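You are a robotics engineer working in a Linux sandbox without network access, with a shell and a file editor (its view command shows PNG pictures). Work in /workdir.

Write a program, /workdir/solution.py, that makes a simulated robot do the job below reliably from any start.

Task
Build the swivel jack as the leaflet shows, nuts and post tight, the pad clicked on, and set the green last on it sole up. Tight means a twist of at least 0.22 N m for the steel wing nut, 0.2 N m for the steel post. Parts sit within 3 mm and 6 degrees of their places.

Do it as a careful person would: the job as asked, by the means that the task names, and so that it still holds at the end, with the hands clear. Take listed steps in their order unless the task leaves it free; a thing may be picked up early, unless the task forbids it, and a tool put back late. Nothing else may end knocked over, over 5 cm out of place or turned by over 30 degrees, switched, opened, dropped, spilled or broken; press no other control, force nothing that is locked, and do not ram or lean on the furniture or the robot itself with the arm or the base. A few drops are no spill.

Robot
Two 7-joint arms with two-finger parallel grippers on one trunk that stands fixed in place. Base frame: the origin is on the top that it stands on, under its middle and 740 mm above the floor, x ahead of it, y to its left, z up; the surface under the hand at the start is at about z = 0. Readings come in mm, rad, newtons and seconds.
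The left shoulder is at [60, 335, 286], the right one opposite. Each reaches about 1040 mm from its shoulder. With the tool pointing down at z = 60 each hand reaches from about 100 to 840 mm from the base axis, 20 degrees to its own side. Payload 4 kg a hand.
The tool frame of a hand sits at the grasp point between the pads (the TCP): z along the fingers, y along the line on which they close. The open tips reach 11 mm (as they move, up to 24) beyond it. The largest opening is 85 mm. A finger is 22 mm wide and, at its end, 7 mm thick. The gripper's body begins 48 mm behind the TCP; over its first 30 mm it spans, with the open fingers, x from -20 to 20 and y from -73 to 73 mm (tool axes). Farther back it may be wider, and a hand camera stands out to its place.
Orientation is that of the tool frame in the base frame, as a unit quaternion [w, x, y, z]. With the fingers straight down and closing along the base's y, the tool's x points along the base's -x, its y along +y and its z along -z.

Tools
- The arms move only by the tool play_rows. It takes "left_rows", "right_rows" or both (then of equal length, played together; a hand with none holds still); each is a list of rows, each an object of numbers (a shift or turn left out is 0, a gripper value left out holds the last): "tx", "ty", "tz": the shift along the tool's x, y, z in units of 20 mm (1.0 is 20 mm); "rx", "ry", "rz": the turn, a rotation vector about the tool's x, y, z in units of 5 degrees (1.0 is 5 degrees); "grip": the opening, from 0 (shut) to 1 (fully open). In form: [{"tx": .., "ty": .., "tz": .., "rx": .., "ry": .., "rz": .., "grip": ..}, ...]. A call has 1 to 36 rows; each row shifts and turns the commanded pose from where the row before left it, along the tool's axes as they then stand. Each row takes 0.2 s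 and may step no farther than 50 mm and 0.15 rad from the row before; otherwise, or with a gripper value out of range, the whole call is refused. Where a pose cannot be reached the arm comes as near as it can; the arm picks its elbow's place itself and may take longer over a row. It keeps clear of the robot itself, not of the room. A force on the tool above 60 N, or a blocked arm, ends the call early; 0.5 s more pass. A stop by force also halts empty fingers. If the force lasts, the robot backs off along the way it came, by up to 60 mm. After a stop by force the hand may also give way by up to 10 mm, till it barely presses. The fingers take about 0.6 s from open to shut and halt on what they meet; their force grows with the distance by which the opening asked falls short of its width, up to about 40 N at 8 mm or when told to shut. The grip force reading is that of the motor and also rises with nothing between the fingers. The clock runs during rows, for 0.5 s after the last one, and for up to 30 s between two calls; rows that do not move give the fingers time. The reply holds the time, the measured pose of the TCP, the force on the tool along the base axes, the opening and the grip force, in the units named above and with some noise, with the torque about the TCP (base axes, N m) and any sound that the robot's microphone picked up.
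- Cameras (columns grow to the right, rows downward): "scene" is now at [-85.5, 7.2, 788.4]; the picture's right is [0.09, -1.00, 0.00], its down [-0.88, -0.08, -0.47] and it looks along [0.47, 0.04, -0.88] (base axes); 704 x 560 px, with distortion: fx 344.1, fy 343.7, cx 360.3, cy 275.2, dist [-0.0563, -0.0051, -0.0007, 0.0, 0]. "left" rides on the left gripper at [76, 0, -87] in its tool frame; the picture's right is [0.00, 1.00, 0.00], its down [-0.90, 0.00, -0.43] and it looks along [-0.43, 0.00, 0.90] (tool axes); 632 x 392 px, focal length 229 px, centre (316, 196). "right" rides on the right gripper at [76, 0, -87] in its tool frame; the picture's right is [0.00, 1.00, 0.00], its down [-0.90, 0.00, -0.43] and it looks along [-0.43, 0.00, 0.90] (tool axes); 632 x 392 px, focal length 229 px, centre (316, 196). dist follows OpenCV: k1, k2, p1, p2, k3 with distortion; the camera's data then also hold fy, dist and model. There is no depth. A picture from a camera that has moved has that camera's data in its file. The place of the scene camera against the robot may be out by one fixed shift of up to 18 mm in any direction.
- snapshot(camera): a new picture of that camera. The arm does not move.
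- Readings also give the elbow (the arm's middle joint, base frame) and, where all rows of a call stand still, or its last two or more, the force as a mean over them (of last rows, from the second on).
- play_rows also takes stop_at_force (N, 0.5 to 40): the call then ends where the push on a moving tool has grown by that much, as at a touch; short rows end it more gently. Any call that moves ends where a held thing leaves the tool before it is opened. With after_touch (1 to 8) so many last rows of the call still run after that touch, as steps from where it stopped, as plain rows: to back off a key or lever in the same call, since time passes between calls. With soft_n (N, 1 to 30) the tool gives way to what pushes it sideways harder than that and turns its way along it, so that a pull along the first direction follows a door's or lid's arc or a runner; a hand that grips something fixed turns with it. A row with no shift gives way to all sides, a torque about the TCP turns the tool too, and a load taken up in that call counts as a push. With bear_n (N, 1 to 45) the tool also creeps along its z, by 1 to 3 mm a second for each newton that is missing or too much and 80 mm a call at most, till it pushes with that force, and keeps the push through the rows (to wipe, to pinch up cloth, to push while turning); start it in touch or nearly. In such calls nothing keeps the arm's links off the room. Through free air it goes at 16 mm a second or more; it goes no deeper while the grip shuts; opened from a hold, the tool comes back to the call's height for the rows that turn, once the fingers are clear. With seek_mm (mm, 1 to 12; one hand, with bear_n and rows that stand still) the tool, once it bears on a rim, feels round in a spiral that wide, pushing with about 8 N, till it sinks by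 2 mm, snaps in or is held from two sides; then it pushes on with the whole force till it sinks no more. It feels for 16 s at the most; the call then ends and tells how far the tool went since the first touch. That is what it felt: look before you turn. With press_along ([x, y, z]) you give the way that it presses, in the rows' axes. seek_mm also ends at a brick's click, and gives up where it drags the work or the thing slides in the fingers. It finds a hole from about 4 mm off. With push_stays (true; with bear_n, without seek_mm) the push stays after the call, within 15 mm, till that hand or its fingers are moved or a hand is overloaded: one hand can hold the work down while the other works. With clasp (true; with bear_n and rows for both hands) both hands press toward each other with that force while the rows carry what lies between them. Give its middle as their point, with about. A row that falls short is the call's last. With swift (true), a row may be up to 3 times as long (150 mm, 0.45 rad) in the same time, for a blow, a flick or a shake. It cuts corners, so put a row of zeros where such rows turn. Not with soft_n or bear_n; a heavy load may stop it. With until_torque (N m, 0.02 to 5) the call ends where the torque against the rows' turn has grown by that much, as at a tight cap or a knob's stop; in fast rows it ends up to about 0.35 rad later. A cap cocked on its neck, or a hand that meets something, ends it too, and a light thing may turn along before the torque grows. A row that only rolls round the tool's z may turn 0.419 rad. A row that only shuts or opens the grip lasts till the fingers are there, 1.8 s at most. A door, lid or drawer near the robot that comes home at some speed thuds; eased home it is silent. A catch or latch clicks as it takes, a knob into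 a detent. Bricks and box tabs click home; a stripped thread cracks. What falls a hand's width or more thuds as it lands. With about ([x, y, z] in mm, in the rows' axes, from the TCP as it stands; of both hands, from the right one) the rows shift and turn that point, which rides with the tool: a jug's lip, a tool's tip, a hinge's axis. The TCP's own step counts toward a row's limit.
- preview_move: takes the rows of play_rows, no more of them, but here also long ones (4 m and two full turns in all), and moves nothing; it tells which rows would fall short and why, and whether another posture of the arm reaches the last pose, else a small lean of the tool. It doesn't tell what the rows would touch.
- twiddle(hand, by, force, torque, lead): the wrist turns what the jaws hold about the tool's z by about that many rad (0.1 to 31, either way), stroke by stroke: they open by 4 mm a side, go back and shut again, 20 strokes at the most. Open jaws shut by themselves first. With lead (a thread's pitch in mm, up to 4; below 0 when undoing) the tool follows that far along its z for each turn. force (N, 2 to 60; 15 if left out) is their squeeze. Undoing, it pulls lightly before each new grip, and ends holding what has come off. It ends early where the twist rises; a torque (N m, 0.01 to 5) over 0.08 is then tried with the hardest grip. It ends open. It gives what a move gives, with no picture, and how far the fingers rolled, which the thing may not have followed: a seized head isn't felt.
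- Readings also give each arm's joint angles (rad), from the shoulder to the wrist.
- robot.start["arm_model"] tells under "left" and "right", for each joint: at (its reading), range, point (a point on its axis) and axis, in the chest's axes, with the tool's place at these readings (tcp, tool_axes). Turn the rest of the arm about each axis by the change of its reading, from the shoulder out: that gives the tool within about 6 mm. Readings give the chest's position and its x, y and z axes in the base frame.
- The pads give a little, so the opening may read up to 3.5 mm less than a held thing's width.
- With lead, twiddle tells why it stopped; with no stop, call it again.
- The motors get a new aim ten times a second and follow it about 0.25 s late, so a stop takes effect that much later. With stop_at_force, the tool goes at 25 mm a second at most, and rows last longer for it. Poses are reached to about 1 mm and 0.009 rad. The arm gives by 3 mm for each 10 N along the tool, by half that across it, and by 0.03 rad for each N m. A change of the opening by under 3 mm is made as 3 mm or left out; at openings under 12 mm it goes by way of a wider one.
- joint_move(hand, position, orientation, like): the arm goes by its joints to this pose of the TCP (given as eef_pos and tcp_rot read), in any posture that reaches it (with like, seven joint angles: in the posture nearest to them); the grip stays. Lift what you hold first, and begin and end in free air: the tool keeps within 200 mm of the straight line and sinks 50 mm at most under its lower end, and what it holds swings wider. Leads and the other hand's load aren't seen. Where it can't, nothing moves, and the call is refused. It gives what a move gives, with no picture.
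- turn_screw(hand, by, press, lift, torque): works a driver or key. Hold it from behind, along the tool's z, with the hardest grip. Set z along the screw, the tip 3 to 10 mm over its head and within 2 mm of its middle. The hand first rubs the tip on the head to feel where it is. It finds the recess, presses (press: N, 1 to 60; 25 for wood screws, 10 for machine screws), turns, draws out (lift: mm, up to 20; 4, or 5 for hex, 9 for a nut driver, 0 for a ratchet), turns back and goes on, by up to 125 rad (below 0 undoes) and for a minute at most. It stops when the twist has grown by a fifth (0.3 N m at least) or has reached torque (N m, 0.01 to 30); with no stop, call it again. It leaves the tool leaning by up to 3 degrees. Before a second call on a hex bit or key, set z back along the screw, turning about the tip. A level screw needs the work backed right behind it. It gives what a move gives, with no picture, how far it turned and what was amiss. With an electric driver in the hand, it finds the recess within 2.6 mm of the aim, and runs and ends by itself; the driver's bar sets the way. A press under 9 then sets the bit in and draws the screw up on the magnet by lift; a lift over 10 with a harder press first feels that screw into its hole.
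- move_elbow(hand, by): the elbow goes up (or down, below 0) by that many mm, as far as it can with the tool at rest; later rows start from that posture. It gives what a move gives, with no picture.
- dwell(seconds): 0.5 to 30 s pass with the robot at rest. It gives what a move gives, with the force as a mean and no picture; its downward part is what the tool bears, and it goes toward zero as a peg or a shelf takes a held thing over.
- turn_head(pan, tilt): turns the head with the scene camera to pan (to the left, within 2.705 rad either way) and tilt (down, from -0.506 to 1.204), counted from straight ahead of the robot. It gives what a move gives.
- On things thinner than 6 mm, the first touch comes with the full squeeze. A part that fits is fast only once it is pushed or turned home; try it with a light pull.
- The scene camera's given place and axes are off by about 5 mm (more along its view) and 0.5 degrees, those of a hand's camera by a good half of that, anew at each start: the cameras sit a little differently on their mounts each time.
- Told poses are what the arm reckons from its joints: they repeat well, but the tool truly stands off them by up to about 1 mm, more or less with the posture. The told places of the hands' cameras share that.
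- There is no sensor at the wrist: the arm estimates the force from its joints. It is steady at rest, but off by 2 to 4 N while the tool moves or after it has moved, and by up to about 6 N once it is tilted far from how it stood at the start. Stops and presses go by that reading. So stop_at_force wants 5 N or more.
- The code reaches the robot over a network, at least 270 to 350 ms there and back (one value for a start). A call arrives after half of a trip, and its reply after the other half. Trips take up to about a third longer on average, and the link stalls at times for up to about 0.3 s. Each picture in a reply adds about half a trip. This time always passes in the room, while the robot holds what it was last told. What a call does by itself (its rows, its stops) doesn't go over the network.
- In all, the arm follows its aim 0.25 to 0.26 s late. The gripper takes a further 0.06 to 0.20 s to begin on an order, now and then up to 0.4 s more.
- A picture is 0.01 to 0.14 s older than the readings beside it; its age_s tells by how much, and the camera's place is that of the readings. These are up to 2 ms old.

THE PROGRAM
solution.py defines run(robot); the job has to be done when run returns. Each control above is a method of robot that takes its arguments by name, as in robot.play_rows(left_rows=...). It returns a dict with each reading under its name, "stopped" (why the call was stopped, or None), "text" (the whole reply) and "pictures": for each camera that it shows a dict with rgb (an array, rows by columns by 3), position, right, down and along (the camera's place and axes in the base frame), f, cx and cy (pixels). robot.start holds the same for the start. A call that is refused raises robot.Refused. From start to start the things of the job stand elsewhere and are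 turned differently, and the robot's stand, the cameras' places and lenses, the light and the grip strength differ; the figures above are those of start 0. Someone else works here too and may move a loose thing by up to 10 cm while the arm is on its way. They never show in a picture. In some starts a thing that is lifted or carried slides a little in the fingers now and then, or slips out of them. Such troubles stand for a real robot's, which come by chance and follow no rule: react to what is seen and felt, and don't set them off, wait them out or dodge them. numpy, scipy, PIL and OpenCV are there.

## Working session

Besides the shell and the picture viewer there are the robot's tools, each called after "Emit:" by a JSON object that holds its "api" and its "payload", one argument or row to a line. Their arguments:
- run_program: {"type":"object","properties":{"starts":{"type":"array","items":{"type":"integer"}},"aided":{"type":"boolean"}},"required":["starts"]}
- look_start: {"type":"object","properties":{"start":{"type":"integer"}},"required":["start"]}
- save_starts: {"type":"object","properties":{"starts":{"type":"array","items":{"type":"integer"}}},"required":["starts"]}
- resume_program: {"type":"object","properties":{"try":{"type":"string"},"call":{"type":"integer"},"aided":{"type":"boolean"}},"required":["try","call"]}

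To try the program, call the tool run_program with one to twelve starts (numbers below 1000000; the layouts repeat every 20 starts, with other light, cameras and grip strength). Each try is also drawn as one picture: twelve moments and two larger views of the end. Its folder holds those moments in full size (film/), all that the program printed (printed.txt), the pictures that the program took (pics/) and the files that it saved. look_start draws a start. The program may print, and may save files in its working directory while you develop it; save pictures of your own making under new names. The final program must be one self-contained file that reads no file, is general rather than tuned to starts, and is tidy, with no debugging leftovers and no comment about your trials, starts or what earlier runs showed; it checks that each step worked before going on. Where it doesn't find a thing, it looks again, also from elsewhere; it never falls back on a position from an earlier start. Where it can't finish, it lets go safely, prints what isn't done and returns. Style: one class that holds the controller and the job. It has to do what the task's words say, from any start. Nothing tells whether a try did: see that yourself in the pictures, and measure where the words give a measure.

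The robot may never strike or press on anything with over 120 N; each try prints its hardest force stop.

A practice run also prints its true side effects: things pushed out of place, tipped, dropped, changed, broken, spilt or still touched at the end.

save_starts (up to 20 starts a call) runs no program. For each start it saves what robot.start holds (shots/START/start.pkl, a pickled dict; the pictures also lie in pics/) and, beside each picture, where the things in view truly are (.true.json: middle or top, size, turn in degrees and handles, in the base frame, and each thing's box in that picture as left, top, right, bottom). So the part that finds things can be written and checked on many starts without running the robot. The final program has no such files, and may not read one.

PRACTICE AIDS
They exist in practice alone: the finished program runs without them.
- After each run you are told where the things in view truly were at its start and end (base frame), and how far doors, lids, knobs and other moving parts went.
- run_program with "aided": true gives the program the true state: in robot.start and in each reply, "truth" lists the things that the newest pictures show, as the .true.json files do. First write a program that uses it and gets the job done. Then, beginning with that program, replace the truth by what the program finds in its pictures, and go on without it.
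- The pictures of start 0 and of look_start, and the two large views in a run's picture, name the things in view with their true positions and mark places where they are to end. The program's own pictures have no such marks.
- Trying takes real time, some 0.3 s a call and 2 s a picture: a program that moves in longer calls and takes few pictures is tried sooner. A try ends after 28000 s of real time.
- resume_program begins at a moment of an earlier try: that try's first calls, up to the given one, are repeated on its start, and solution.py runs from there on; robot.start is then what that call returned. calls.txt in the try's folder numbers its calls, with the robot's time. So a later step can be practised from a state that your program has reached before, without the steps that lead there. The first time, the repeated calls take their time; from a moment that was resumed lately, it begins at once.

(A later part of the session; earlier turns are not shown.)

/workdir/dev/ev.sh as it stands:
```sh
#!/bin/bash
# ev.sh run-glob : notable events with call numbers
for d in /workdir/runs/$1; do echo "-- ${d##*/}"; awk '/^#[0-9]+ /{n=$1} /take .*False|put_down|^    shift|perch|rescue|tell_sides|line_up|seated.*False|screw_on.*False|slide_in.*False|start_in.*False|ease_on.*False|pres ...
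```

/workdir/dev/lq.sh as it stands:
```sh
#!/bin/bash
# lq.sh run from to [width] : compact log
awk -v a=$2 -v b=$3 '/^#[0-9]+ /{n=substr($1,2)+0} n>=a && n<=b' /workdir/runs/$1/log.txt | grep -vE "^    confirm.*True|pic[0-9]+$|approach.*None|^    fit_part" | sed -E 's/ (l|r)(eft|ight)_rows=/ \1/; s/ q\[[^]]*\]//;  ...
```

Emit:
{"api": "run_program", "payload": {
  "starts": [120,121,122,123,124,125,126,127,129,132,137,138],
  "aided": true
}}

```text
start 120: the program ran to its end; ended at 1401 s after 652 calls; force stops 0; side effects: none; picture: runs/038_start120/film.png
truly, at the start (base frame, mm): spindle foot middle [253.0, 258.0, 40.0], turned -90.0 degrees; steel washer middle [223.0, 435.0, 22.0], turned -90.0 degrees; steel washer middle [273.0, 435.0, 22.0], turned -90.0 degrees; index block middle [284.0, 389.0, 25.0], turned 85.0 degrees; brass bearing ring middle [174.0, -301.0, 16.0], turned -48.0 degrees; swivel arm middle [398.0, 169.0, 63.0], turned 105.0 degrees; black collar middle [276.0, -253.0, 16.0], turned 170.0 degrees; brass last pin middle [438.0, -127.0, 33.0], turned -90.0 degrees; red index pin middle [484.0, -180.0, 26.0], turned 165.0 degrees; long toe sleeve middle [491.0, -234.0, 29.0], turned 31.0 degrees; yellow spacer middle [233.0, -118.0, 17.0], turned -162.0 degrees; yellow spacer middle [334.0, -100.0, 17.0], turned -7.0 degrees; toe saddle middle [447.0, -74.0, 23.0], turned -14.0 degrees; green last middle [441.0, 410.0, 66.0], turned 121.0 degrees; steel wing nut middle [184.0, -101.0, 21.0], turned 176.0 degrees; steel wing nut middle [342.0, -334.0, 21.0], turned -126.0 degrees
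truly, at the end (base frame, mm): spindle foot middle [251.0, 134.0, 52.0], turned -90.0 degrees; index block middle [251.0, 45.0, 37.0], turned 90.0 degrees; swivel arm middle [251.0, 66.0, 101.0], turned -90.0 degrees; black collar middle [251.0, 133.0, 68.0], turned 169.0 degrees; brass last pin middle [251.0, 134.0, 107.0], turned -90.0 degrees; red index pin middle [251.0, 46.0, 60.0], turned 171.0 degrees; long toe sleeve middle [250.0, -6.0, 93.0], turned 30.0 degrees; yellow spacer middle [234.0, -10.0, 29.0], turned -175.0 degrees; yellow spacer middle [251.0, -7.0, 127.0], turned -6.0 degrees; toe saddle middle [447.0, -74.0, 23.0], turned -14.0 degrees; green last middle [441.0, 410.0, 66.0], turned 121.0 degrees; steel wing nut middle [304.0, 133.0, 48.0], turned 117.0 degrees; steel wing nut middle [198.0, 133.0, 48.0], turned 101.0 degrees; steel post middle [251.0, 134.0, 86.0], turned 0.0 degrees; rubber toe pad middle [419.0, -251.0, 18.0], turned 120.0 degrees; far heel margin middle [342.0, -823.0, 186.0], turned to 74.5 degrees (shut 0.0, open 80.0)
truly, parts that move: far heel margin turns from 0 (shut) to 80 (open) degrees: 74.5 at the start, 74.5 to 74.5 on the way, 74.5 at the end
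Stopped because the spacer was not found. Not fitted: last, saddle, pad, spacer.

start 121: the program ran to its end; ended at 1359 s after 669 calls; force stops 0; side effects: none; picture: runs/038_start121/film.png
truly, at the start (base frame, mm): spindle foot middle [253.0, 408.0, 40.0], turned -90.0 degrees; steel washer middle [223.0, 585.0, 22.0], turned -90.0 degrees; steel washer middle [273.0, 585.0, 22.0], turned -90.0 degrees; index block middle [191.0, 535.0, 25.0], turned 109.0 degrees; brass bearing ring middle [189.0, -191.0, 16.0], turned 155.0 degrees; swivel arm middle [415.0, 213.0, 63.0], turned 93.0 degrees; black collar middle [171.0, -39.0, 16.0], turned -178.0 degrees; brass last pin middle [438.0, 23.0, 33.0], turned -90.0 degrees; red index pin middle [384.0, -153.0, 21.0], turned 61.0 degrees; long toe sleeve middle [404.0, -23.0, 41.0], turned 28.0 degrees; yellow spacer middle [253.0, -52.0, 17.0], turned -32.0 degrees; yellow spacer middle [20.0, 110.0, 5.0], turned -37.0 degrees; toe saddle middle [416.0, -83.0, 23.0], turned 39.0 degrees; green last middle [469.0, 516.0, 66.0], turned -14.0 degrees; steel wing nut middle [288.0, -167.0, 21.0], turned 27.0 degrees; steel wing nut middle [309.0, -3.0, 21.0], turned -1.0 degrees
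truly, at the end (base frame, mm): spindle foot middle [251.0, 283.0, 52.0], turned -90.0 degrees; steel washer middle [198.0, 283.0, 36.0], turned -90.0 degrees; steel washer middle [304.0, 283.0, 36.0], turned -114.0 degrees; index block middle [251.0, 195.0, 37.0], turned 90.0 degrees; brass bearing ring middle [251.0, 284.0, 46.0], turned -84.0 degrees; swivel arm middle [250.0, 216.0, 101.0], turned -90.0 degrees; black collar middle [250.0, 284.0, 68.0], turned -179.0 degrees; brass last pin middle [251.0, 283.0, 107.0], turned -150.0 degrees; red index pin middle [250.0, 195.0, 60.0], turned 100.0 degrees; long toe sleeve middle [250.0, 143.0, 93.0], turned 24.0 degrees; green last middle [250.0, 218.0, 154.0], turned -90.0 degrees; steel wing nut middle [304.0, 283.0, 48.0], turned 43.0 degrees; steel wing nut middle [198.0, 283.0, 48.0], turned -4.0 degrees; steel post middle [251.0, 283.0, 86.0], turned 32.0 degrees; far heel margin middle [342.0, -673.0, 186.0], turned to 74.5 degrees (shut 0.0, open 80.0); near heel margin middle [283.0, -673.0, 186.0], turned to 77.1 degrees (shut 0.0, open 80.0)
truly, parts that move: far heel margin turns from 0 (shut) to 80 (open) degrees: 74.5 at the start, 74.5 to 74.5 on the way, 74.5 at the end; near heel margin turns from 0 (shut) to 80 (open) degrees: 77.1 at the start, 77.1 to 77.1 on the way, 77.1 at the end
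The jack is built and the last sits on it.

start 122: the program ran to its end; ended at 1347 s after 671 calls; force stops 0; side effects: none; picture: runs/038_start122/film.png
truly, at the start (base frame, mm): spindle foot middle [303.0, 308.0, 40.0], turned -90.0 degrees; steel washer middle [273.0, 485.0, 22.0], turned -90.0 degrees; steel washer middle [323.0, 485.0, 22.0], turned -90.0 degrees; index block middle [353.0, 411.0, 25.0], turned 78.0 degrees; brass bearing ring middle [140.0, -190.0, 4.0], turned 14.0 degrees; swivel arm middle [414.0, 97.0, 63.0], turned -88.0 degrees; black collar middle [366.0, -189.0, 16.0], turned 121.0 degrees; brass last pin middle [488.0, -77.0, 33.0], turned -90.0 degrees; red index pin middle [492.0, -191.0, 21.0], turned -62.0 degrees; long toe sleeve middle [481.0, -36.0, 41.0], turned 68.0 degrees; yellow spacer middle [167.0, 37.0, 5.0], turned -38.0 degrees; yellow spacer middle [211.0, -114.0, 12.0], turned -67.0 degrees; toe saddle middle [432.0, -296.0, 23.0], turned -80.0 degrees; green last middle [459.0, 377.0, 66.0], turned -90.0 degrees; steel wing nut middle [326.0, -71.0, 20.0], turned 73.0 degrees; steel wing nut middle [283.0, -163.0, 20.0], turned 56.0 degrees
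truly, at the end (base frame, mm): spindle foot middle [301.0, 183.0, 52.0], turned -90.0 degrees; steel washer middle [353.0, 183.0, 36.0], turned -90.0 degrees; steel washer middle [247.0, 183.0, 36.0], turned -91.0 degrees; index block middle [300.0, 95.0, 37.0], turned -90.0 degrees; brass bearing ring middle [301.0, 183.0, 46.0], turned 14.0 degrees; swivel arm middle [301.0, 115.0, 101.0], turned -90.0 degrees; black collar middle [301.0, 183.0, 68.0], turned 120.0 degrees; brass last pin middle [301.0, 183.0, 107.0], turned -90.0 degrees; red index pin middle [301.0, 95.0, 60.0], turned -53.0 degrees; long toe sleeve middle [301.0, 43.0, 93.0], turned 68.0 degrees; yellow spacer middle [301.0, 43.0, 127.0], turned -39.0 degrees; green last middle [300.0, 119.0, 154.0], turned -91.0 degrees; steel wing nut middle [248.0, 183.0, 48.0], turned 52.0 degrees; steel wing nut middle [354.0, 183.0, 48.0], turned 45.0 degrees; steel post middle [301.0, 183.0, 86.0], turned 42.0 degrees; near heel margin middle [333.0, -773.0, 186.0], turned to 77.1 degrees (shut 0.0, open 80.0)
truly, parts that move: near heel margin turns from 0 (shut) to 80 (open) degrees: 77.1 at the start, 77.1 to 77.1 on the way, 77.1 at the end
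The jack is built and the last sits on it.

start 123: the program ran to its end; ended at 1438 s after 746 calls; force stops 0; side effects: none; picture: runs/038_start123/film.png
truly, at the start (base frame, mm): spindle foot middle [303.0, 308.0, 40.0], turned -90.0 degrees; steel washer middle [273.0, 485.0, 22.0], turned -90.0 degrees; steel washer middle [323.0, 485.0, 22.0], turned -90.0 degrees; index block middle [203.0, 499.0, 22.0], turned -42.0 degrees; brass bearing ring middle [125.0, -200.0, 4.0], turned -74.0 degrees; swivel arm middle [433.0, 155.0, 63.0], turned 77.0 degrees; black collar middle [384.0, -256.0, 16.0], turned 90.0 degrees; brass last pin middle [488.0, -77.0, 33.0], turned -90.0 degrees; red index pin middle [519.0, -160.0, 21.0], turned 169.0 degrees; long toe sleeve middle [472.0, -351.0, 10.0], turned 176.0 degrees; yellow spacer middle [387.0, -183.0, 17.0], turned 138.0 degrees; yellow spacer middle [112.0, 39.0, 5.0], turned -146.0 degrees; toe saddle middle [502.0, -245.0, 23.0], turned -29.0 degrees; green last middle [502.0, 475.0, 66.0], turned -54.0 degrees; steel wing nut middle [230.0, -98.0, 21.0], turned 16.0 degrees; steel wing nut middle [238.0, -157.0, 21.0], turned 98.0 degrees
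truly, at the end (base frame, mm): spindle foot middle [301.0, 183.0, 52.0], turned -90.0 degrees; steel washer middle [248.0, 183.0, 36.0], turned -104.0 degrees; steel washer middle [354.0, 183.0, 36.0], turned -91.0 degrees; index block middle [302.0, 95.0, 37.0], turned -90.0 degrees; brass bearing ring middle [301.0, 183.0, 46.0], turned -74.0 degrees; swivel arm middle [302.0, 115.0, 101.0], turned -90.0 degrees; black collar middle [301.0, 182.0, 68.0], turned 90.0 degrees; brass last pin middle [302.0, 183.0, 107.0], turned -77.0 degrees; red index pin middle [302.0, 94.0, 60.0], turned 64.0 degrees; long toe sleeve middle [301.0, 43.0, 93.0], turned -143.0 degrees; green last middle [301.0, 118.0, 154.0], turned -91.0 degrees; steel wing nut middle [354.0, 183.0, 48.0], turned -133.0 degrees; steel wing nut middle [248.0, 183.0, 48.0], turned 114.0 degrees; steel post middle [301.0, 183.0, 86.0], turned -73.0 degrees; near heel margin middle [333.0, -773.0, 186.0], turned to 77.1 degrees (shut 0.0, open 80.0); far heel margin middle [392.0, -773.0, 186.0], turned to 74.5 degrees (shut 0.0, open 80.0)
truly, parts that move: near heel margin turns from 0 (shut) to 80 (open) degrees: 77.1 at the start, 77.1 to 77.1 on the way, 77.1 at the end; far heel margin turns from 0 (shut) to 80 (open) degrees: 74.5 at the start, 74.5 to 74.5 on the way, 74.5 at the end
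The jack is built and the last sits on it.

start 124: the program ran to its end; ended at 1626 s after 772 calls; force stops 0; side effects: none; picture: runs/038_start124/film.png
truly, at the start (base frame, mm): spindle foot middle [253.0, 358.0, 40.0], turned -90.0 degrees; steel washer middle [223.0, 535.0, 22.0], turned -90.0 degrees; steel washer middle [273.0, 535.0, 22.0], turned -90.0 degrees; index block middle [185.0, 457.0, 25.0], turned 72.0 degrees; brass bearing ring middle [73.0, -210.0, 4.0], turned -42.0 degrees; swivel arm middle [416.0, 91.0, 63.0], turned 121.0 degrees; black collar middle [273.0, -222.0, 16.0], turned -90.0 degrees; brass last pin middle [438.0, -27.0, 33.0], turned -90.0 degrees; red index pin middle [483.0, -160.0, 15.0], turned 86.0 degrees; long toe sleeve middle [530.0, -80.0, 10.0], turned -91.0 degrees; yellow spacer middle [130.0, -112.0, 5.0], turned 125.0 degrees; yellow spacer middle [157.0, -28.0, 11.0], turned -140.0 degrees; toe saddle middle [348.0, -81.0, 23.0], turned -138.0 degrees; green last middle [409.0, 427.0, 66.0], turned -90.0 degrees; steel wing nut middle [228.0, -29.0, 20.0], turned -39.0 degrees; steel wing nut middle [274.0, -86.0, 20.0], turned 166.0 degrees
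truly, at the end (base frame, mm): spindle foot middle [252.0, 233.0, 52.0], turned -90.0 degrees; steel washer middle [304.0, 233.0, 36.0], turned -90.0 degrees; steel washer middle [198.0, 233.0, 36.0], turned -172.0 degrees; index block middle [251.0, 145.0, 37.0], turned -90.0 degrees; brass bearing ring middle [252.0, 233.0, 46.0], turned -58.0 degrees; swivel arm middle [252.0, 165.0, 101.0], turned -90.0 degrees; black collar middle [251.0, 232.0, 68.0], turned -89.0 degrees; brass last pin middle [252.0, 233.0, 107.0], turned -89.0 degrees; red index pin middle [251.0, 145.0, 60.0], turned 34.0 degrees; long toe sleeve middle [252.0, 93.0, 93.0], turned -67.0 degrees; yellow spacer middle [251.0, 93.0, 127.0], turned 126.0 degrees; green last middle [252.0, 168.0, 154.0], turned -90.0 degrees; steel wing nut middle [304.0, 233.0, 48.0], turned -50.0 degrees; steel wing nut middle [198.0, 233.0, 48.0], turned 55.0 degrees; steel post middle [252.0, 233.0, 86.0], turned 138.0 degrees; far heel margin middle [342.0, -723.0, 186.0], turned to 74.5 degrees (shut 0.0, open 80.0)
truly, parts that move: far heel margin turns from 0 (shut) to 80 (open) degrees: 74.5 at the start, 74.5 to 74.5 on the way, 74.5 at the end
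The jack is built and the last sits on it.

start 125: the program ran to its end; ended at 1578 s after 795 calls; force stops 0; side effects: none; picture: runs/038_start125/film.png
truly, at the start (base frame, mm): spindle foot middle [253.0, 358.0, 40.0], turned -90.0 degrees; steel washer middle [223.0, 535.0, 22.0], turned -90.0 degrees; steel washer middle [273.0, 535.0, 22.0], turned -90.0 degrees; index block middle [202.0, 483.0, 25.0], turned -77.0 degrees; brass bearing ring middle [223.0, -224.0, 16.0], turned -76.0 degrees; swivel arm middle [412.0, 219.0, 63.0], turned -71.0 degrees; black collar middle [128.0, -82.0, 4.0], turned -153.0 degrees; brass last pin middle [438.0, -27.0, 33.0], turned -90.0 degrees; red index pin middle [395.0, 27.0, 21.0], turned 122.0 degrees; long toe sleeve middle [407.0, 80.0, 41.0], turned -92.0 degrees; yellow spacer middle [292.0, -224.0, 17.0], turned -34.0 degrees; yellow spacer middle [251.0, -4.0, 17.0], turned 40.0 degrees; toe saddle middle [441.0, -272.0, 16.0], turned -171.0 degrees; green last middle [406.0, 499.0, 66.0], turned 100.0 degrees; steel wing nut middle [132.0, 22.0, 9.0], turned 178.0 degrees; steel wing nut middle [206.0, -60.0, 21.0], turned 149.0 degrees
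truly, at the end (base frame, mm): spindle foot middle [251.0, 233.0, 52.0], turned -90.0 degrees; steel washer middle [198.0, 233.0, 36.0], turned -68.0 degrees; steel washer middle [304.0, 234.0, 36.0], turned -90.0 degrees; index block middle [250.0, 146.0, 37.0], turned -90.0 degrees; brass bearing ring middle [251.0, 233.0, 46.0], turned -136.0 degrees; swivel arm middle [250.0, 165.0, 101.0], turned -90.0 degrees; black collar middle [250.0, 233.0, 68.0], turned -154.0 degrees; brass last pin middle [251.0, 234.0, 107.0], turned -91.0 degrees; red index pin middle [250.0, 145.0, 60.0], turned 10.0 degrees; long toe sleeve middle [249.0, 93.0, 93.0], turned -97.0 degrees; yellow spacer middle [250.0, 93.0, 127.0], turned 41.0 degrees; green last middle [249.0, 169.0, 154.0], turned -90.0 degrees; steel wing nut middle [304.0, 234.0, 48.0], turned -140.0 degrees; steel wing nut middle [198.0, 234.0, 48.0], turned -121.0 degrees; steel post middle [251.0, 233.0, 86.0], turned -133.0 degrees; far heel margin middle [342.0, -723.0, 186.0], turned to 74.5 degrees (shut 0.0, open 80.0)
truly, parts that move: far heel margin turns from 0 (shut) to 80 (open) degrees: 74.5 at the start, 74.5 to 74.5 on the way, 74.5 at the end
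The jack is built and the last sits on it.

start 126: the program ran to its end; ended at 1597 s after 769 calls; force stops 0; side effects: none; picture: runs/038_start126/film.png
truly, at the start (base frame, mm): spindle foot middle [303.0, 308.0, 40.0], turned -90.0 degrees; steel washer middle [273.0, 485.0, 22.0], turned -90.0 degrees; steel washer middle [323.0, 485.0, 22.0], turned -90.0 degrees; index block middle [452.0, 281.0, 25.0], turned -102.0 degrees; brass bearing ring middle [119.0, -194.0, 4.0], turned 24.0 degrees; swivel arm middle [428.0, 133.0, 63.0], turned -99.0 degrees; black collar middle [334.0, -95.0, 16.0], turned 118.0 degrees; brass last pin middle [488.0, -77.0, 33.0], turned -90.0 degrees; red index pin middle [461.0, -268.0, 21.0], turned 82.0 degrees; long toe sleeve middle [419.0, -166.0, 41.0], turned -69.0 degrees; yellow spacer middle [273.0, -94.0, 17.0], turned 101.0 degrees; yellow spacer middle [107.0, 37.0, 5.0], turned 67.0 degrees; toe saddle middle [436.0, -87.0, 23.0], turned -27.0 degrees; green last middle [518.0, 468.0, 66.0], turned 81.0 degrees; steel wing nut middle [200.0, 21.0, 9.0], turned -45.0 degrees; steel wing nut middle [339.0, -274.0, 21.0], turned -58.0 degrees
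truly, at the end (base frame, mm): spindle foot middle [301.0, 184.0, 52.0], turned -90.0 degrees; steel washer middle [354.0, 184.0, 36.0], turned -90.0 degrees; steel washer middle [248.0, 183.0, 36.0], turned -90.0 degrees; index block middle [301.0, 95.0, 37.0], turned -90.0 degrees; brass bearing ring middle [301.0, 184.0, 46.0], turned 28.0 degrees; swivel arm middle [302.0, 116.0, 101.0], turned -90.0 degrees; black collar middle [301.0, 184.0, 68.0], turned 119.0 degrees; brass last pin middle [302.0, 185.0, 107.0], turned -79.0 degrees; red index pin middle [301.0, 95.0, 60.0], turned 91.0 degrees; long toe sleeve middle [302.0, 43.0, 93.0], turned -68.0 degrees; yellow spacer middle [302.0, 44.0, 137.0], turned 101.0 degrees; yellow spacer middle [302.0, 43.0, 127.0], turned 61.0 degrees; green last middle [300.0, 120.0, 154.0], turned -90.0 degrees; steel wing nut middle [354.0, 183.0, 48.0], turned 133.0 degrees; steel wing nut middle [248.0, 183.0, 48.0], turned 118.0 degrees; steel post middle [301.0, 184.0, 86.0], turned -102.0 degrees
The jack is built and the last sits on it.

start 127: the program ran to its end; ended at 1507 s after 768 calls; force stops 0; side effects: none; picture: runs/038_start127/film.png
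truly, at the start (base frame, mm): spindle foot middle [303.0, 308.0, 40.0], turned -90.0 degrees; steel washer middle [273.0, 485.0, 22.0], turned -90.0 degrees; steel washer middle [323.0, 485.0, 22.0], turned -90.0 degrees; index block middle [294.0, 551.0, 20.0], turned -111.0 degrees; brass bearing ring middle [219.0, -253.0, 16.0], turned -170.0 degrees; swivel arm middle [472.0, 150.0, 63.0], turned -97.0 degrees; black collar middle [339.0, -246.0, 16.0], turned 148.0 degrees; brass last pin middle [488.0, -77.0, 33.0], turned -90.0 degrees; red index pin middle [415.0, 4.0, 21.0], turned 166.0 degrees; long toe sleeve middle [430.0, -115.0, 41.0], turned -136.0 degrees; yellow spacer middle [344.0, -39.0, 17.0], turned -4.0 degrees; yellow spacer middle [204.0, -63.0, 5.0], turned -145.0 degrees; toe saddle middle [486.0, -265.0, 23.0], turned -35.0 degrees; green last middle [424.0, 480.0, 66.0], turned 93.0 degrees; steel wing nut middle [156.0, -126.0, 8.0], turned -112.0 degrees; steel wing nut middle [265.0, -58.0, 20.0], turned 36.0 degrees
truly, at the end (base frame, mm): spindle foot middle [300.0, 183.0, 52.0], turned -90.0 degrees; steel washer middle [354.0, 182.0, 36.0], turned -90.0 degrees; steel washer middle [248.0, 183.0, 36.0], turned -98.0 degrees; index block middle [301.0, 95.0, 37.0], turned -90.0 degrees; brass bearing ring middle [300.0, 183.0, 46.0], turned -169.0 degrees; swivel arm middle [300.0, 115.0, 101.0], turned -90.0 degrees; black collar middle [300.0, 183.0, 68.0], turned 128.0 degrees; brass last pin middle [300.0, 183.0, 107.0], turned -90.0 degrees; red index pin middle [301.0, 95.0, 60.0], turned -101.0 degrees; long toe sleeve middle [301.0, 43.0, 93.0], turned -136.0 degrees; green last middle [299.0, 118.0, 154.0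], turned -91.0 degrees; steel wing nut middle [354.0, 183.0, 48.0], turned 10.0 degrees; steel wing nut middle [248.0, 183.0, 48.0], turned 100.0 degrees; steel post middle [300.0, 183.0, 86.0], turned 39.0 degrees; near heel margin middle [334.0, -773.0, 186.0], turned to 77.1 degrees (shut 0.0, open 80.0); far heel margin middle [392.0, -773.0, 186.0], turned to 74.5 degrees (shut 0.0, open 80.0)
truly, parts that move: near heel margin turns from 0 (shut) to 80 (open) degrees: 77.1 at the start, 77.1 to 77.1 on the way, 77.1 at the end; far heel margin turns from 0 (shut) to 80 (open) degrees: 74.5 at the start, 74.5 to 74.5 on the way, 74.5 at the end
The jack is built and the last sits on it.

start 129: the program ran to its end; ended at 1606 s after 765 calls; force stops 0; side effects: none; picture: runs/038_start129/film.png
truly, at the start (base frame, mm): spindle foot middle [253.0, 258.0, 40.0], turned -90.0 degrees; steel washer middle [223.0, 435.0, 22.0], turned -90.0 degrees; steel washer middle [273.0, 435.0, 22.0], turned -90.0 degrees; index block middle [246.0, 476.0, 25.0], turned 83.0 degrees; brass bearing ring middle [177.0, -299.0, 16.0], turned -169.0 degrees; swivel arm middle [405.0, 150.0, 63.0], turned -98.0 degrees; black collar middle [98.0, -205.0, 4.0], turned -60.0 degrees; brass last pin middle [438.0, -127.0, 33.0], turned -90.0 degrees; red index pin middle [465.0, -225.0, 21.0], turned 45.0 degrees; long toe sleeve middle [440.0, -82.0, 41.0], turned 67.0 degrees; yellow spacer middle [178.0, -113.0, 17.0], turned -95.0 degrees; yellow spacer middle [161.0, -211.0, 13.0], turned 103.0 degrees; toe saddle middle [444.0, -312.0, 23.0], turned -56.0 degrees; green last middle [456.0, 440.0, 66.0], turned 134.0 degrees; steel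 wing nut middle [313.0, -310.0, 21.0], turned -155.0 degrees; steel wing nut middle [279.0, -247.0, 21.0], turned -169.0 degrees
truly, at the end (base frame, mm): spindle foot middle [251.0, 133.0, 52.0], turned -90.0 degrees; steel washer middle [303.0, 133.0, 36.0], turned -90.0 degrees; steel washer middle [198.0, 133.0, 36.0], turned -90.0 degrees; index block middle [251.0, 45.0, 37.0], turned 90.0 degrees; brass bearing ring middle [250.0, 133.0, 46.0], turned -167.0 degrees; swivel arm middle [251.0, 65.0, 101.0], turned -90.0 degrees; black collar middle [251.0, 133.0, 68.0], turned -58.0 degrees; brass last pin middle [251.0, 133.0, 107.0], turned -91.0 degrees; red index pin middle [251.0, 45.0, 60.0], turned 68.0 degrees; long toe sleeve middle [251.0, -7.0, 93.0], turned 66.0 degrees; green last middle [249.0, 68.0, 154.0], turned -91.0 degrees; steel wing nut middle [304.0, 133.0, 48.0], turned 118.0 degrees; steel wing nut middle [198.0, 133.0, 48.0], turned -121.0 degrees; steel post middle [251.0, 133.0, 86.0], turned 50.0 degrees; far heel margin middle [342.0, -823.0, 186.0], turned to 74.5 degrees (shut 0.0, open 80.0); near heel margin middle [283.0, -823.0, 186.0], turned to 77.1 degrees (shut 0.0, open 80.0)
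truly, parts that move: far heel margin turns from 0 (shut) to 80 (open) degrees: 74.5 at the start, 74.5 to 74.5 on the way, 74.5 at the end; near heel margin turns from 0 (shut) to 80 (open) degrees: 77.1 at the start, 77.1 to 77.1 on the way, 77.1 at the end
The jack is built and the last sits on it.

start 132: the program ran to its end; ended at 1646 s after 792 calls; force stops 0; side effects: none; picture: runs/038_start132/film.png
truly, at the start (base frame, mm): spindle foot middle [333.0, 550.0, 36.0], turned -87.0 degrees; steel washer middle [273.0, 485.0, 22.0], turned -90.0 degrees; steel washer middle [323.0, 485.0, 22.0], turned -90.0 degrees; index block middle [226.0, 412.0, 25.0], turned -103.0 degrees; brass bearing ring middle [117.0, -191.0, 4.0], turned 8.0 degrees; swivel arm middle [436.0, 112.0, 63.0], turned 82.0 degrees; black collar middle [323.0, -272.0, 16.0], turned -90.0 degrees; brass last pin middle [488.0, -77.0, 33.0], turned -90.0 degrees; red index pin middle [418.0, -236.0, 21.0], turned 46.0 degrees; long toe sleeve middle [474.0, -239.0, 41.0], turned 88.0 degrees; yellow spacer middle [367.0, -122.0, 17.0], turned -76.0 degrees; yellow spacer middle [355.0, -70.0, 17.0], turned 5.0 degrees; toe saddle middle [432.0, -166.0, 23.0], turned -17.0 degrees; green last middle [459.0, 377.0, 66.0], turned -90.0 degrees; steel wing nut middle [282.0, -41.0, 21.0], turned -172.0 degrees; steel wing nut middle [165.0, -4.0, 9.0], turned 125.0 degrees
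truly, at the end (base frame, mm): spindle foot middle [300.0, 182.0, 52.0], turned 90.0 degrees; steel washer middle [354.0, 183.0, 36.0], turned -111.0 degrees; steel washer middle [247.0, 182.0, 36.0], turned -90.0 degrees; index block middle [301.0, 95.0, 37.0], turned -90.0 degrees; brass bearing ring middle [300.0, 182.0, 46.0], turned -57.0 degrees; swivel arm middle [301.0, 115.0, 101.0], turned -90.0 degrees; black collar middle [300.0, 182.0, 68.0], turned -90.0 degrees; brass last pin middle [300.0, 182.0, 107.0], turned -90.0 degrees; red index pin middle [301.0, 95.0, 60.0], turned 59.0 degrees; long toe sleeve middle [301.0, 43.0, 93.0], turned 89.0 degrees; green last middle [300.0, 117.0, 154.0], turned -90.0 degrees; steel wing nut middle [354.0, 183.0, 48.0], turned -141.0 degrees; steel wing nut middle [248.0, 183.0, 48.0], turned 118.0 degrees; steel post middle [300.0, 182.0, 86.0], turned -102.0 degrees; near heel margin middle [333.0, -773.0, 186.0], turned to 77.1 degrees (shut 0.0, open 80.0); far heel margin middle [392.0, -773.0, 186.0], turned to 74.5 degrees (shut 0.0, open 80.0)
truly, parts that move: near heel margin turns from 0 (shut) to 80 (open) degrees: 77.1 at the start, 77.1 to 77.1 on the way, 77.1 at the end; far heel margin turns from 0 (shut) to 80 (open) degrees: 74.5 at the start, 74.5 to 74.5 on the way, 74.5 at the end
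The jack is built and the last sits on it.

start 137: the program ran to its end; ended at 1488 s after 735 calls; force stops 0; side effects: none; picture: runs/038_start137/film.png
truly, at the start (base frame, mm): spindle foot middle [303.0, 358.0, 40.0], turned -90.0 degrees; steel washer middle [273.0, 535.0, 22.0], turned -90.0 degrees; steel washer middle [323.0, 535.0, 22.0], turned -90.0 degrees; index block middle [203.0, 487.0, 22.0], turned -43.0 degrees; brass bearing ring middle [92.0, -185.0, 4.0], turned 41.0 degrees; swivel arm middle [448.0, 165.0, 63.0], turned -90.0 degrees; black collar middle [338.0, -87.0, 16.0], turned 33.0 degrees; brass last pin middle [488.0, -27.0, 33.0], turned -90.0 degrees; red index pin middle [442.0, 0.0, 21.0], turned -105.0 degrees; long toe sleeve middle [400.0, 83.0, 41.0], turned -77.0 degrees; yellow spacer middle [187.0, -15.0, 5.0], turned -63.0 degrees; yellow spacer middle [125.0, -38.0, 5.0], turned 117.0 degrees; toe saddle middle [409.0, -163.0, 23.0], turned -134.0 degrees; green last middle [559.0, 498.0, 63.0], turned -46.0 degrees; steel wing nut middle [199.0, 84.0, 9.0], turned 70.0 degrees; steel wing nut middle [272.0, -75.0, 21.0], turned 156.0 degrees
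truly, at the end (base frame, mm): spindle foot middle [301.0, 233.0, 52.0], turned -90.0 degrees; steel washer middle [248.0, 233.0, 36.0], turned -82.0 degrees; steel washer middle [353.0, 233.0, 36.0], turned -89.0 degrees; index block middle [300.0, 145.0, 37.0], turned -90.0 degrees; brass bearing ring middle [300.0, 233.0, 46.0], turned 41.0 degrees; swivel arm middle [300.0, 166.0, 101.0], turned -90.0 degrees; black collar middle [301.0, 233.0, 68.0], turned 33.0 degrees; brass last pin middle [301.0, 234.0, 107.0], turned -102.0 degrees; red index pin middle [301.0, 145.0, 60.0], turned -55.0 degrees; long toe sleeve middle [300.0, 94.0, 93.0], turned -70.0 degrees; yellow spacer middle [301.0, 94.0, 137.0], turned -75.0 degrees; yellow spacer middle [301.0, 94.0, 127.0], turned 117.0 degrees; green last middle [301.0, 168.0, 154.0], turned -90.0 degrees; steel wing nut middle [353.0, 233.0, 48.0], turned 153.0 degrees; steel wing nut middle [247.0, 233.0, 48.0], turned -126.0 degrees; steel post middle [301.0, 233.0, 86.0], turned 62.0 degrees
The jack is built and the last sits on it.

start 138: the program ran to its end; ended at 1518 s after 771 calls; force stops 0; side effects: none; picture: runs/038_start138/film.png
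truly, at the start (base frame, mm): spindle foot middle [303.0, 308.0, 40.0], turned -90.0 degrees; steel washer middle [273.0, 485.0, 22.0], turned -90.0 degrees; steel washer middle [323.0, 485.0, 22.0], turned -90.0 degrees; index block middle [347.0, 426.0, 25.0], turned -91.0 degrees; brass bearing ring middle [239.0, -245.0, 16.0], turned -56.0 degrees; swivel arm middle [451.0, 139.0, 63.0], turned 125.0 degrees; black collar middle [322.0, -163.0, 16.0], turned -81.0 degrees; brass last pin middle [488.0, -77.0, 33.0], turned -90.0 degrees; red index pin middle [457.0, -158.0, 21.0], turned -94.0 degrees; long toe sleeve middle [445.0, -196.0, 41.0], turned 93.0 degrees; yellow spacer middle [146.0, -162.0, 5.0], turned -150.0 degrees; yellow spacer middle [174.0, 32.0, 5.0], turned -141.0 degrees; toe saddle middle [491.0, -238.0, 23.0], turned -174.0 degrees; green last middle [459.0, 377.0, 66.0], turned -90.0 degrees; steel wing nut middle [198.0, -66.0, 9.0], turned 91.0 degrees; steel wing nut middle [384.0, -257.0, 20.0], turned 98.0 degrees
truly, at the end (base frame, mm): spindle foot middle [301.0, 184.0, 52.0], turned -90.0 degrees; steel washer middle [354.0, 183.0, 36.0], turned -91.0 degrees; steel washer middle [248.0, 184.0, 36.0], turned -91.0 degrees; index block middle [301.0, 96.0, 37.0], turned 90.0 degrees; brass bearing ring middle [301.0, 183.0, 46.0], turned -58.0 degrees; swivel arm middle [301.0, 117.0, 101.0], turned -90.0 degrees; black collar middle [300.0, 183.0, 68.0], turned -80.0 degrees; brass last pin middle [300.0, 184.0, 107.0], turned -90.0 degrees; red index pin middle [301.0, 96.0, 60.0], turned -112.0 degrees; long toe sleeve middle [301.0, 44.0, 93.0], turned 93.0 degrees; green last middle [299.0, 119.0, 154.0], turned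 -90.0 degrees; steel wing nut middle [354.0, 183.0, 48.0], turned 133.0 degrees; steel wing nut middle [248.0, 183.0, 48.0], turned 116.0 degrees; steel post middle [301.0, 184.0, 86.0], turned 72.0 degrees; near heel margin middle [333.0, -773.0, 186.0], turned to 77.1 degrees (shut 0.0, open 80.0); far heel margin middle [392.0, -773.0, 186.0], turned to 74.5 degrees (shut 0.0, open 80.0)
truly, parts that move: near heel margin turns from 0 (shut) to 80 (open) degrees: 77.1 at the start, 77.1 to 77.1 on the way, 77.1 at the end; far heel margin turns from 0 (shut) to 80 (open) degrees: 74.5 at the start, 74.5 to 74.5 on the way, 74.5 at the end
The jack is built and the last sits on it.
```

```bash
cd /workdir; dev/ev.sh '038_*' | cut -c1-900; grep "=====" runs/038_start120/log.txt | tail -4
```

```text
-- 038_start120
#51 take_stock ; #531 seek; #560 DROP thud; #564 perch right <spacer s0.56> ; #564 rescue right <spacer s0.56> -> False ; #650 raise RuntimeError(f"the {name} was not found"); #650RuntimeError: the spacer was not found; 
-- 038_start121
#47 take_stock ; 
-- 038_start122
#46 take_stock ; 
-- 038_start123
#46 take_stock ; #154 DROP; #156 take <wing nut s0.34> -> False ; #176 DROP; #602 take <spacer s0.58> -> False ; 
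-- 038_start124
#47 take_stock ; 
-- 038_start125
#47 take_stock ; #64REFUSED joint_move it found no way there; nothing moved; #268 put_down left ; #268 shift <wing nut s0.55> ; #485 seated <index pin s0.52> right -> False ; #498 seated <index pin s0.52> left -> False ; #508 seated <index pin s0.52> left -> False ; #520 seated <index pin s0.52> right -> False ; #520 lock_arm <index pin s0.52> right -> False ; #523 perch right <index pin s0.52> ; #523 rescue right <index pin s0.52> -> False ; #551 seek; 
-- 038_start126
#50 take_stock ; #315 put_down right ; #315 shift <wing nut s0.53> ; 
-- 038_start127
#47 take_stock ; #388 take <bearing ring s0.52> -> False ; #441 DROP; #442 rescue right <collar s0.45> -> False ; #497 tell_sides left <post s0.27> ; 
-- 038_start129
#53 take_stock ; #403 take <collar s0.50> -> False ; #483 rescue left <post s0.42> -> False ; #488 put_down left ; #599 seek; #663 seek; 
-- 038_start132
#52 take_stock ; #83 seek; #85 seek; #85 slide_in left -> False ; #93 seek; #95 seek; #95 slide_in left -> False ; #103 seek; #105 seek; #298 put_down left ; #298 shift <wing nut s0.39> ; #436 DROP; #438 take <bearing ring s0.54> -> False ; #691 DROP; #692 rescue right <saddle s0.44> -> False ; 
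-- 038_start137
#47 take_stock ; #65 seek; #281 put_down right ; #281 shift <wing nut s0.60> ; #566 seek; #609 DROP; #611 take <spacer s0.56> -> False ; 
-- 038_start138
#48 take_stock ; #288 put_down left ; #288 shift <wing nut s0.51> ; #431 ease_on left -> False ; #437 ease_on left -> False ; #443 ease_on left -> False ; #449 ease_on left -> False ; #450 rescue left <swivel arm s0.19> -> False ; #455 put_down left ; #470 ease_on right -> False ; #617 seek; 
===== fit_part post done at call 505 t 1124.0
===== fit_part brass pin done at call 534 t 1189.1
===== fit_part sleeve done at call 550 t 1220.6
===== fit_part spacer done at call 580 t 1266.6
```

View /workdir/runs/038_start120/film.png

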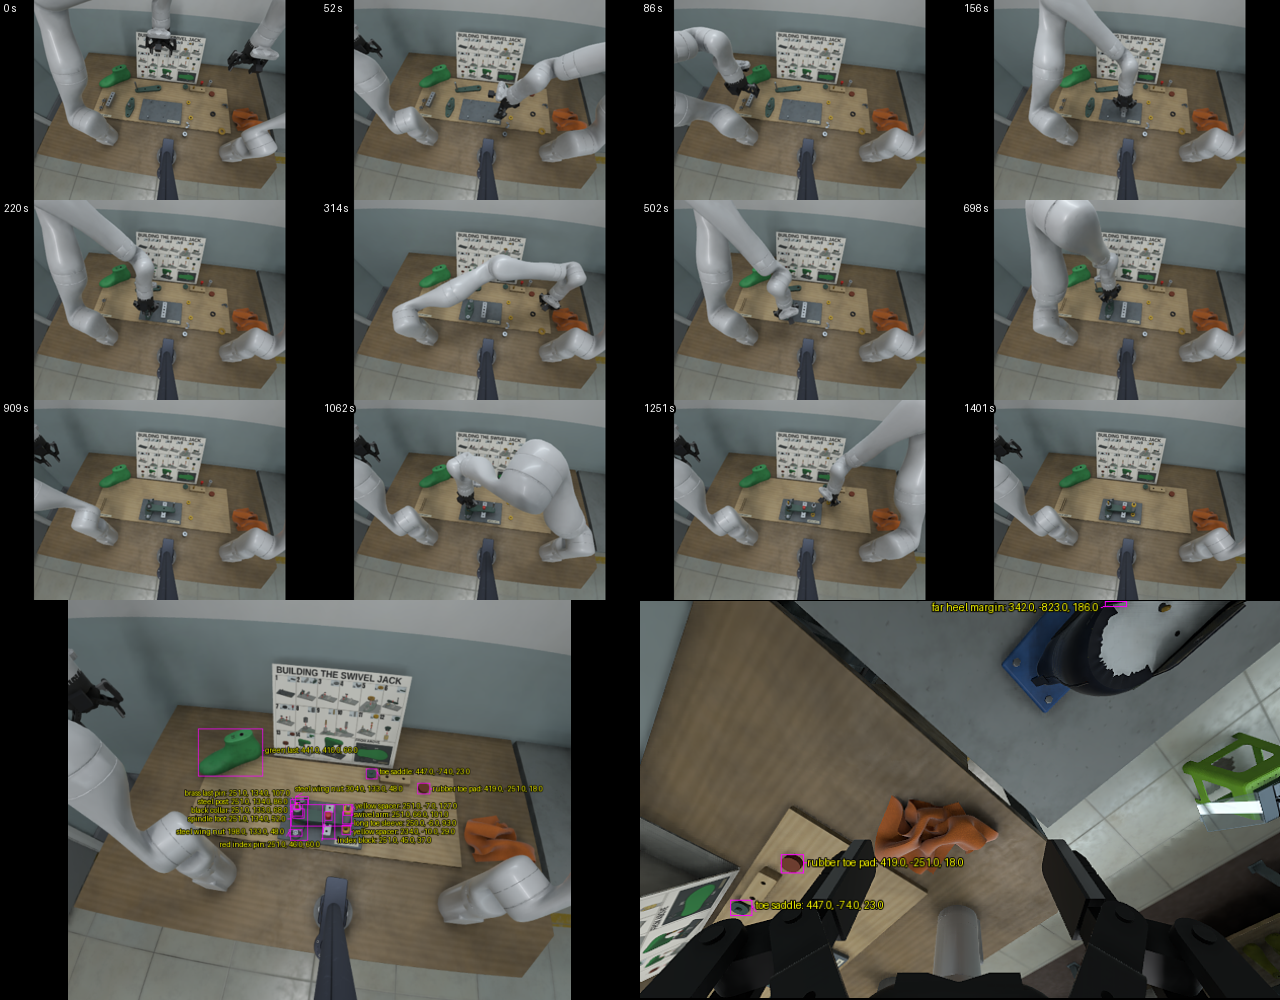

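```bash
cd /workdir && dev/lq.sh 038_start120 556 652 150 | grep -v move_elbow | cut -c1-150 | awk 'NR<75'; cat dev/dw.py
```

```text
#556 t1232 r1 p[233.9,-117.6,38.5] F[0.8,-0.2,1.6] Mz-0.08 w24.8 
 held spacer w24.8 in_hand [1.1 0.2 21. ] seems [-0.6 0. 0.7] turn -1.6
#558 t1235 r8 sf=14 p[233.9,-117.4,78.3] F[0.1,-2.0,1.3] Mz-0.07 w24.8 
 take -> True 
#560 t1238 r7 p[251.7,-6.3,213.9] F[-1.5,-0.7,0.5] Mz-0.09 w0.0 heard: thud r7 the held thing left the tool
#561 t1239 r1 p[251.7,-6.5,213.8] F[-1.2,-1.0,0.1] Mz-0.04 w0.0 
#563 t1241 r1 p[251.0,-5.4,218.1] F[0.1,-0.8,-0.6] Mz-0.2 w43.5 
 refit_bed [0.1 -0.4 0. ] yaw-0.10 sup0.55 True
 perch right <spacer [251.1 -5.5 187.8 0.1] s0.56> . -> None 
 rescue right <spacer [251.1 -5.5 187.8 0.1] s0.56> . -> False 
#566 t1245 r8 p[333.6,-99.2,103.5] F[0.8,0.3,1.5] Mz-0.01 w85.2 
 approach <spacer [333.7 -99.3 12.2 -12. ] s0.59> . -> <plan right.8 at[333.7 -99.3 38.2] lean0 slant0 open42.4> 
#569 t1251 r15 sf=9 p[333.2,-99.2,38.1] F[0.5,-0.8,2.5] Mz0.15 w42.8 
#570 t1252 r1 p[333.3,-99.5,38.1] F[0.9,-0.7,2.4] Mz0.1 w24.8 
 held spacer w24.8 in_hand [-0.4 -0. 20.9] seems [-0. -0. -0.1] turn -1.8
#572 t1256 r8 sf=14 p[333.9,-99.0,78.5] F[-0.3,-0.7,-1.2] Mz-0.1 w24.8 
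 take -> True 
#574 t1258 r7 p[250.7,-5.6,213.5] F[1.2,-1.1,1.2] Mz0.05 w24.8 
 regard spacer still [-0.4 0.4 0.1] turn -0.4 sup 0.54
 refit_bed [0.2 0.2 0.2] yaw0.01 sup0.54 True
 refit swivel arm [0.1 0.1 -0. ] sup0.34
#576 t1260 r3 p[250.6,-5.1,181.4] F[0.9,-0.8,1.9] Mz0.03 w24.8 
#577 t1264 r12 sf=9 p[250.7,-5.8,148.6] F[0.3,-0.1,2.7] Mz-0.11 w24.8 
 lower h=0.6 of 30 off(tool) [-0.3 -0.1]
 slide_in right . [250.6 -5.5 148. -68.8 -165.9 -0.3] -> True 
#578 t1265 r1 p[250.6,-6.0,147.5] F[0.8,-0.8,0.3] Mz-0.1 w33.7 
#579 t1267 r4 p[250.7,-5.1,222.5] F[0.2,-0.7,0.6] Mz-0.19 w33.7 
 refit_bed [-0.2 -0.3 -0.1] yaw-0.03 sup0.54 True
 refit spacer [0.3 ] sup0.44
 seated <spacer [250.8 -6. 122. -0.1] s0.59> right [250.7 -5.6 122.1 -0. ] -> True 
===== fit_part spacer done at call 580 t 1266.6
#582 t1271 r14 p[374.2,-283.3,148.1] F[1.1,-0.9,1.7] Mz0.11 w85.2 
#585 t1276 r12 p[223.5,-188.3,148.3] F[-0.5,-1.3,-1.1] Mz0.15 w85.2 
#588 t1282 r20 p[429.3,-744.0,328.2] F[-2.7,-2.8,-2.4] Mz0.63 w85.2 
#589 t1289 joint_move hand=right p[428.0,-743.4,330.4] F[-2.0,-1.7,0.0] Mz0.41 w85.2 
 untwist right 2.30 -> True 
#591 t1296 r23 p[130.2,-219.9,163.1] F[-0.7,-0.6,0.7] Mz0.22 w85.2 
#594 t1300 r7 p[374.4,-83.6,147.5] F[1.2,-1.3,0.4] Mz-0.02 w85.2 
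#597 t1305 r16 p[286.7,-51.4,162.9] F[1.5,0.0,1.3] Mz-0.02 w85.2 
#600 t1310 r8 p[133.6,-36.8,162.4] F[-0.4,-1.1,1.5] Mz-0.04 w85.2 
#603 t1315 r15 p[336.0,-640.3,290.2] F[-0.2,0.5,0.9] Mz-0.05 w85.2 
#605 t1319 l12 p[374.1,136.9,148.7] F[-0.5,0.7,2.3] Mz-0.18 w85.2 
#608 t1324 l10 p[293.6,183.0,161.8] F[-0.2,2.2,2.1] Mz0.16 w85.2 
#611 t1327 l4 p[131.7,184.2,162.5] F[1.0,0.6,1.8] Mz-0.1 w85.2 
#614 t1331 l10 p[372.4,346.5,146.8] F[-1.5,1.6,3.2] Mz-0.14 w85.2 
#617 t1336 l14 p[257.4,405.9,162.9] F[0.8,1.4,1.2] Mz0.22 w85.2 
#620 t1344 l22 p[39.0,463.0,125.9] F[1.6,0.0,0.8] Mz-0.12 w85.2 
#623 t1351 l22 p[333.9,640.7,291.0] F[-0.8,1.3,1.0] Mz0.19 w85.2 
#625 t1355 r15 p[375.3,-462.5,148.3] F[0.6,-2.7,1.4] Mz0.33 w85.2 
#628 t1360 r14 p[260.5,-404.2,163.7] F[0.2,-1.2,1.8] Mz-0.09 w85.2 
#631 t1366 r20 p[105.8,-484.2,148.3] F[2.7,-1.0,1.5] Mz0.03 w85.2 
#634 t1372 r20 p[334.4,-639.0,288.7] F[-2.1,0.9,1.3] Mz0.05 w85.2 
#636 t1375 l5 p[371.9,517.8,148.8] F[0.7,-0.4,2.4] Mz0.15 w85.2 
#639 t1380 l12 p[220.7,611.3,148.7] F[-0.4,0.5,-0.5] Mz0.12 w85.2 
#643 t1387 l6 p[164.2,735.5,146.7] F[0.7,1.0,3.6] Mz0.12 w85.2 
#646 t1390 l6 p[182.6,688.3,147.0] F[0.2,1.0,3.0] Mz0.14 w85.2 
#649 t1395 l12 p[61.5,611.9,148.1] F[0.2,2.8,0.0] Mz-0.05 w85.2 
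Traceback (most recent call last):
 File "solution.py",line 2317,in traced
 try: build()
 ~~~~~^^
 File "solution.py",line 2202,in build
 saddle = self.fit_part(name,self.place_on(arm,ROD - SPINDLE,0,z,138 - z))
 File "solution.py",line 2274,in f
 r=g(*a,**k); extra=''
 File "solution.py",line 2092,in fit_part
 thing,plan = self.fetch(name,place,near)
 ~~~~~~~~~~^^^^^^^^^^^^^^^^^^^
 File "solution.py",line 2068,in fetch
 thing = self.loose(name,near)
 File "solution.py",line 1237,in loose
 raise RuntimeError(f"the {name} was not found")
RuntimeError: the spacer was not found

import sys,glob,json,pickle,time;sys.path.append('/workdir/dev')
import os; os.chdir('/workdir')
_s=''.join(open(_f).read() for _f in sorted(glob.glob('/workdir/src/[a-k]_*.py'))); open('/tmp/all.py','w').write(_s); exec(compile(_s,'/tmp/all.py','exec'))
import cam
np.set_printoptions(suppress=True,precision=2,linewidth=200)
def mkview(p):
    c=cam.load(p); R=np.column_stack([c['right'],c['down'],c['along']]); R=Rotation.from_matrix(R).as_matrix()
    v=Record(name=p,rgb=c['rgb'],T=pose(c['position'],R),f=c['f'],centre=np.array([c['cx']-.5,c['cy']-.5])); v.told=v.T.copy()
    v.tones=cv2.GaussianBlur(np.sqrt(c['rgb'].astype('f4')/255),(0,0),.6)
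    free=np.ones(c['rgb'].shape[:2],np.uint8)
    cv2.fillPoly(free,[np.array([[0,392],[0,380],[85,302],[150,285],[212,225],[250,225],[250,270],[228,310],[228,345],[405,345],[405,310],[385,270],[385,225],[430,225],[490,285],[550,300],[632,370],[632,392]])],0)
    v.free=free>0
    return v
def views(run,cam_): return [mkview(f[:-4]) for f in sorted(glob.glob(f'runs/{run}/pics/*_{cam_}.png'))]
def asc(v): return dict(position=v.T[:3,3],right=v.T[:3,0],down=v.T[:3,1],along=v.T[:3,2],f=v.f,cx=v.centre[0]+.5,cy=v.centre[1]+.5,rgb=v.rgb)
def overlay(v,items,size=300,others=(),pad=1.25,text=None):
    shape,T=items[0]; px,_=project(v,apply(T,shape.corners)); c=(px.min(0)+px.max(0))/2; S=size/(min(700,np.ptp(px,axis=0).max()*pad)+6)
    M=np.array([[S,0,size/2-S*c[0]],[0,S,size/2-S*c[1]]]); im=cv2.warpAffine(v.rgb[:,:,::-1],M,(size,size),flags=cv2.INTER_CUBIC)
    for shape,T in items:
        for p in project(v,apply(T,shape.points[visible_edges(shape,T,v,others)]))[0]:
            q=(p*S+M[:,2]); cv2.circle(im,tuple((q*16).astype(int)),12,(255,0,255),-1,cv2.LINE_AA,4)
    cv2.putText(im,text or getattr(v,'name','').split('/')[-1],(2,10),0,.35,(0,255,255),1)
    return im
def sheet(ims,cols,out='view/a.png'):
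    h=max(i.shape[0] for i in ims); w=max(i.shape[1] for i in ims); M=np.zeros((-(-len(ims)//cols)*h,cols*w,3),'u1')
    for k,i in enumerate(ims): M[k//cols*h:k//cols*h+i.shape[0],k%cols*w:k%cols*w+i.shape[1]]=i
    cv2.imwrite(out,M)
def rv(T): return np.r_[T[:3,3],np.degrees(Rotation.from_matrix(T[:3,:3]).as_rotvec())]
def truth(n):
    T={}
    for f in glob.glob(f'shots/{n%20}/pics/*.true.json'):
        for x in json.load(open(f))['things']: T[(x['name'],tuple(x['centre']))]=x
    return list(T.values())
def truebed(n):
    p=[t for t in truth(n) if t['name']=='brass last pin'][0]['centre']; return pose((p[0]-186.9,p[1]+189.9,14),(0,0,-90))
def near(V,P,n,dmax=300):
    out=[(np.linalg.norm(v.T[:3,3]-P),i) for i,v in enumerate(V) if unhidden(v,P+box((-12,12),(-12,12),(0,)),()).all()]
    return [V[i] for d,i in sorted(out)[:n] if d<dmax]
exec(open('/workdir/dev/harness.py').read())
NAMES={'spindle foot':'spindle foot','steel washer':'washer','index block':'index block','brass bearing ring':'bearing ring','swivel arm':'swivel arm','black collar':'collar','brass last pin':'brass pin','red index pin':'index pin','long toe sleeve':'sleeve','yellow spacer':'spacer','toe saddle':'saddle','green last':'last','steel wing nut':'wing nut','steel post':'post','rubber toe pad':'pad'}
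def rdir(run): return glob.glob(f'/workdir/runs/{run}*')[0] if '_start' not in run else '/workdir/runs/'+run
def replay(run,call=None):
    """controller in the saved state at or before `call`, and all views of the run by call number"""
    d=rdir(run); R=pickle.load(open(d+'/replies.pkl','rb')); J=JackBuilder(Record(start=R[0]))
    ns=sorted(int(f.split('_')[-1][:-4]) for f in glob.glob(d+'/state_*.pkl')); base=ns[-1]-len(R)+1
    n=ns[0] if call is None else max([k for k in ns if k<=call] or ns[:1]); restore(J,pickle.load(open(f'{d}/state_{n}.pkl','rb')))
    snaps=[i for i,r in enumerate(R) if isinstance(r,dict) and i and r.get('name','snapshot' if r.get('pictures') else '')=='snapshot']
    files=sorted(glob.glob(d+'/pics/*.png'),key=lambda f:int(f.split('/')[-1].split('_')[0]))[-len(snaps):] if snaps else []; V={}
    for i,r in enumerate(R):
        if isinstance(r,dict) and 'left_eef_pos' in r: J.reading=r
        if i in snaps:
            f=files[snaps.index(i)]; h=f.split('_')[-1][:-4]; c=dict(r['pictures'][h]); c['rgb']=cam.load(f[:-4])['rgb']; v=J.view_of(h,c); v.rgb=c['rgb']; v.name=f'#{i+base} {h}'; v.hand=h; v.tool=J.tool(h) if h in HANDS else None; v.reading=J.reading; V[i+base]=v
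    return J,V
def compare(J,n):
    out=[]
    for t in truth(n):
        if t['name'] not in NAMES: continue
        c=[(np.linalg.norm(apply(x.T,x.shape.middle)-t['centre']),x) for x in J.things if x.name==NAMES[t['name']]]
        if not c: out.append(f"{t['name']} MISSING {t['centre']}"); continue
        d,x=min(c,key=lambda a:a[0]); tl=tilt_of(x.T)
        if d>2.5 or abs(tl-t['tilt'])>5 or x.score<.25: out.append(f"{x.name} d{d:.1f} tilt {tl:.0f}/{t['tilt']} s{x.score:.2f}")
    return out
def load(run,n):
    R=pickle.load(open(rdir(run)+'/replies.pkl','rb')); J=JackBuilder(Record(start=R[0])); restore(J,pickle.load(open(rdir(run)+f'/state_{n}.pkl','rb')))
    J.reading=[r for r in R[:n+1] if isinstance(r,dict) and 'left_eef_pos' in r][-1]; J.aimed={h:J.tool(h) for h in HANDS}; return J
```

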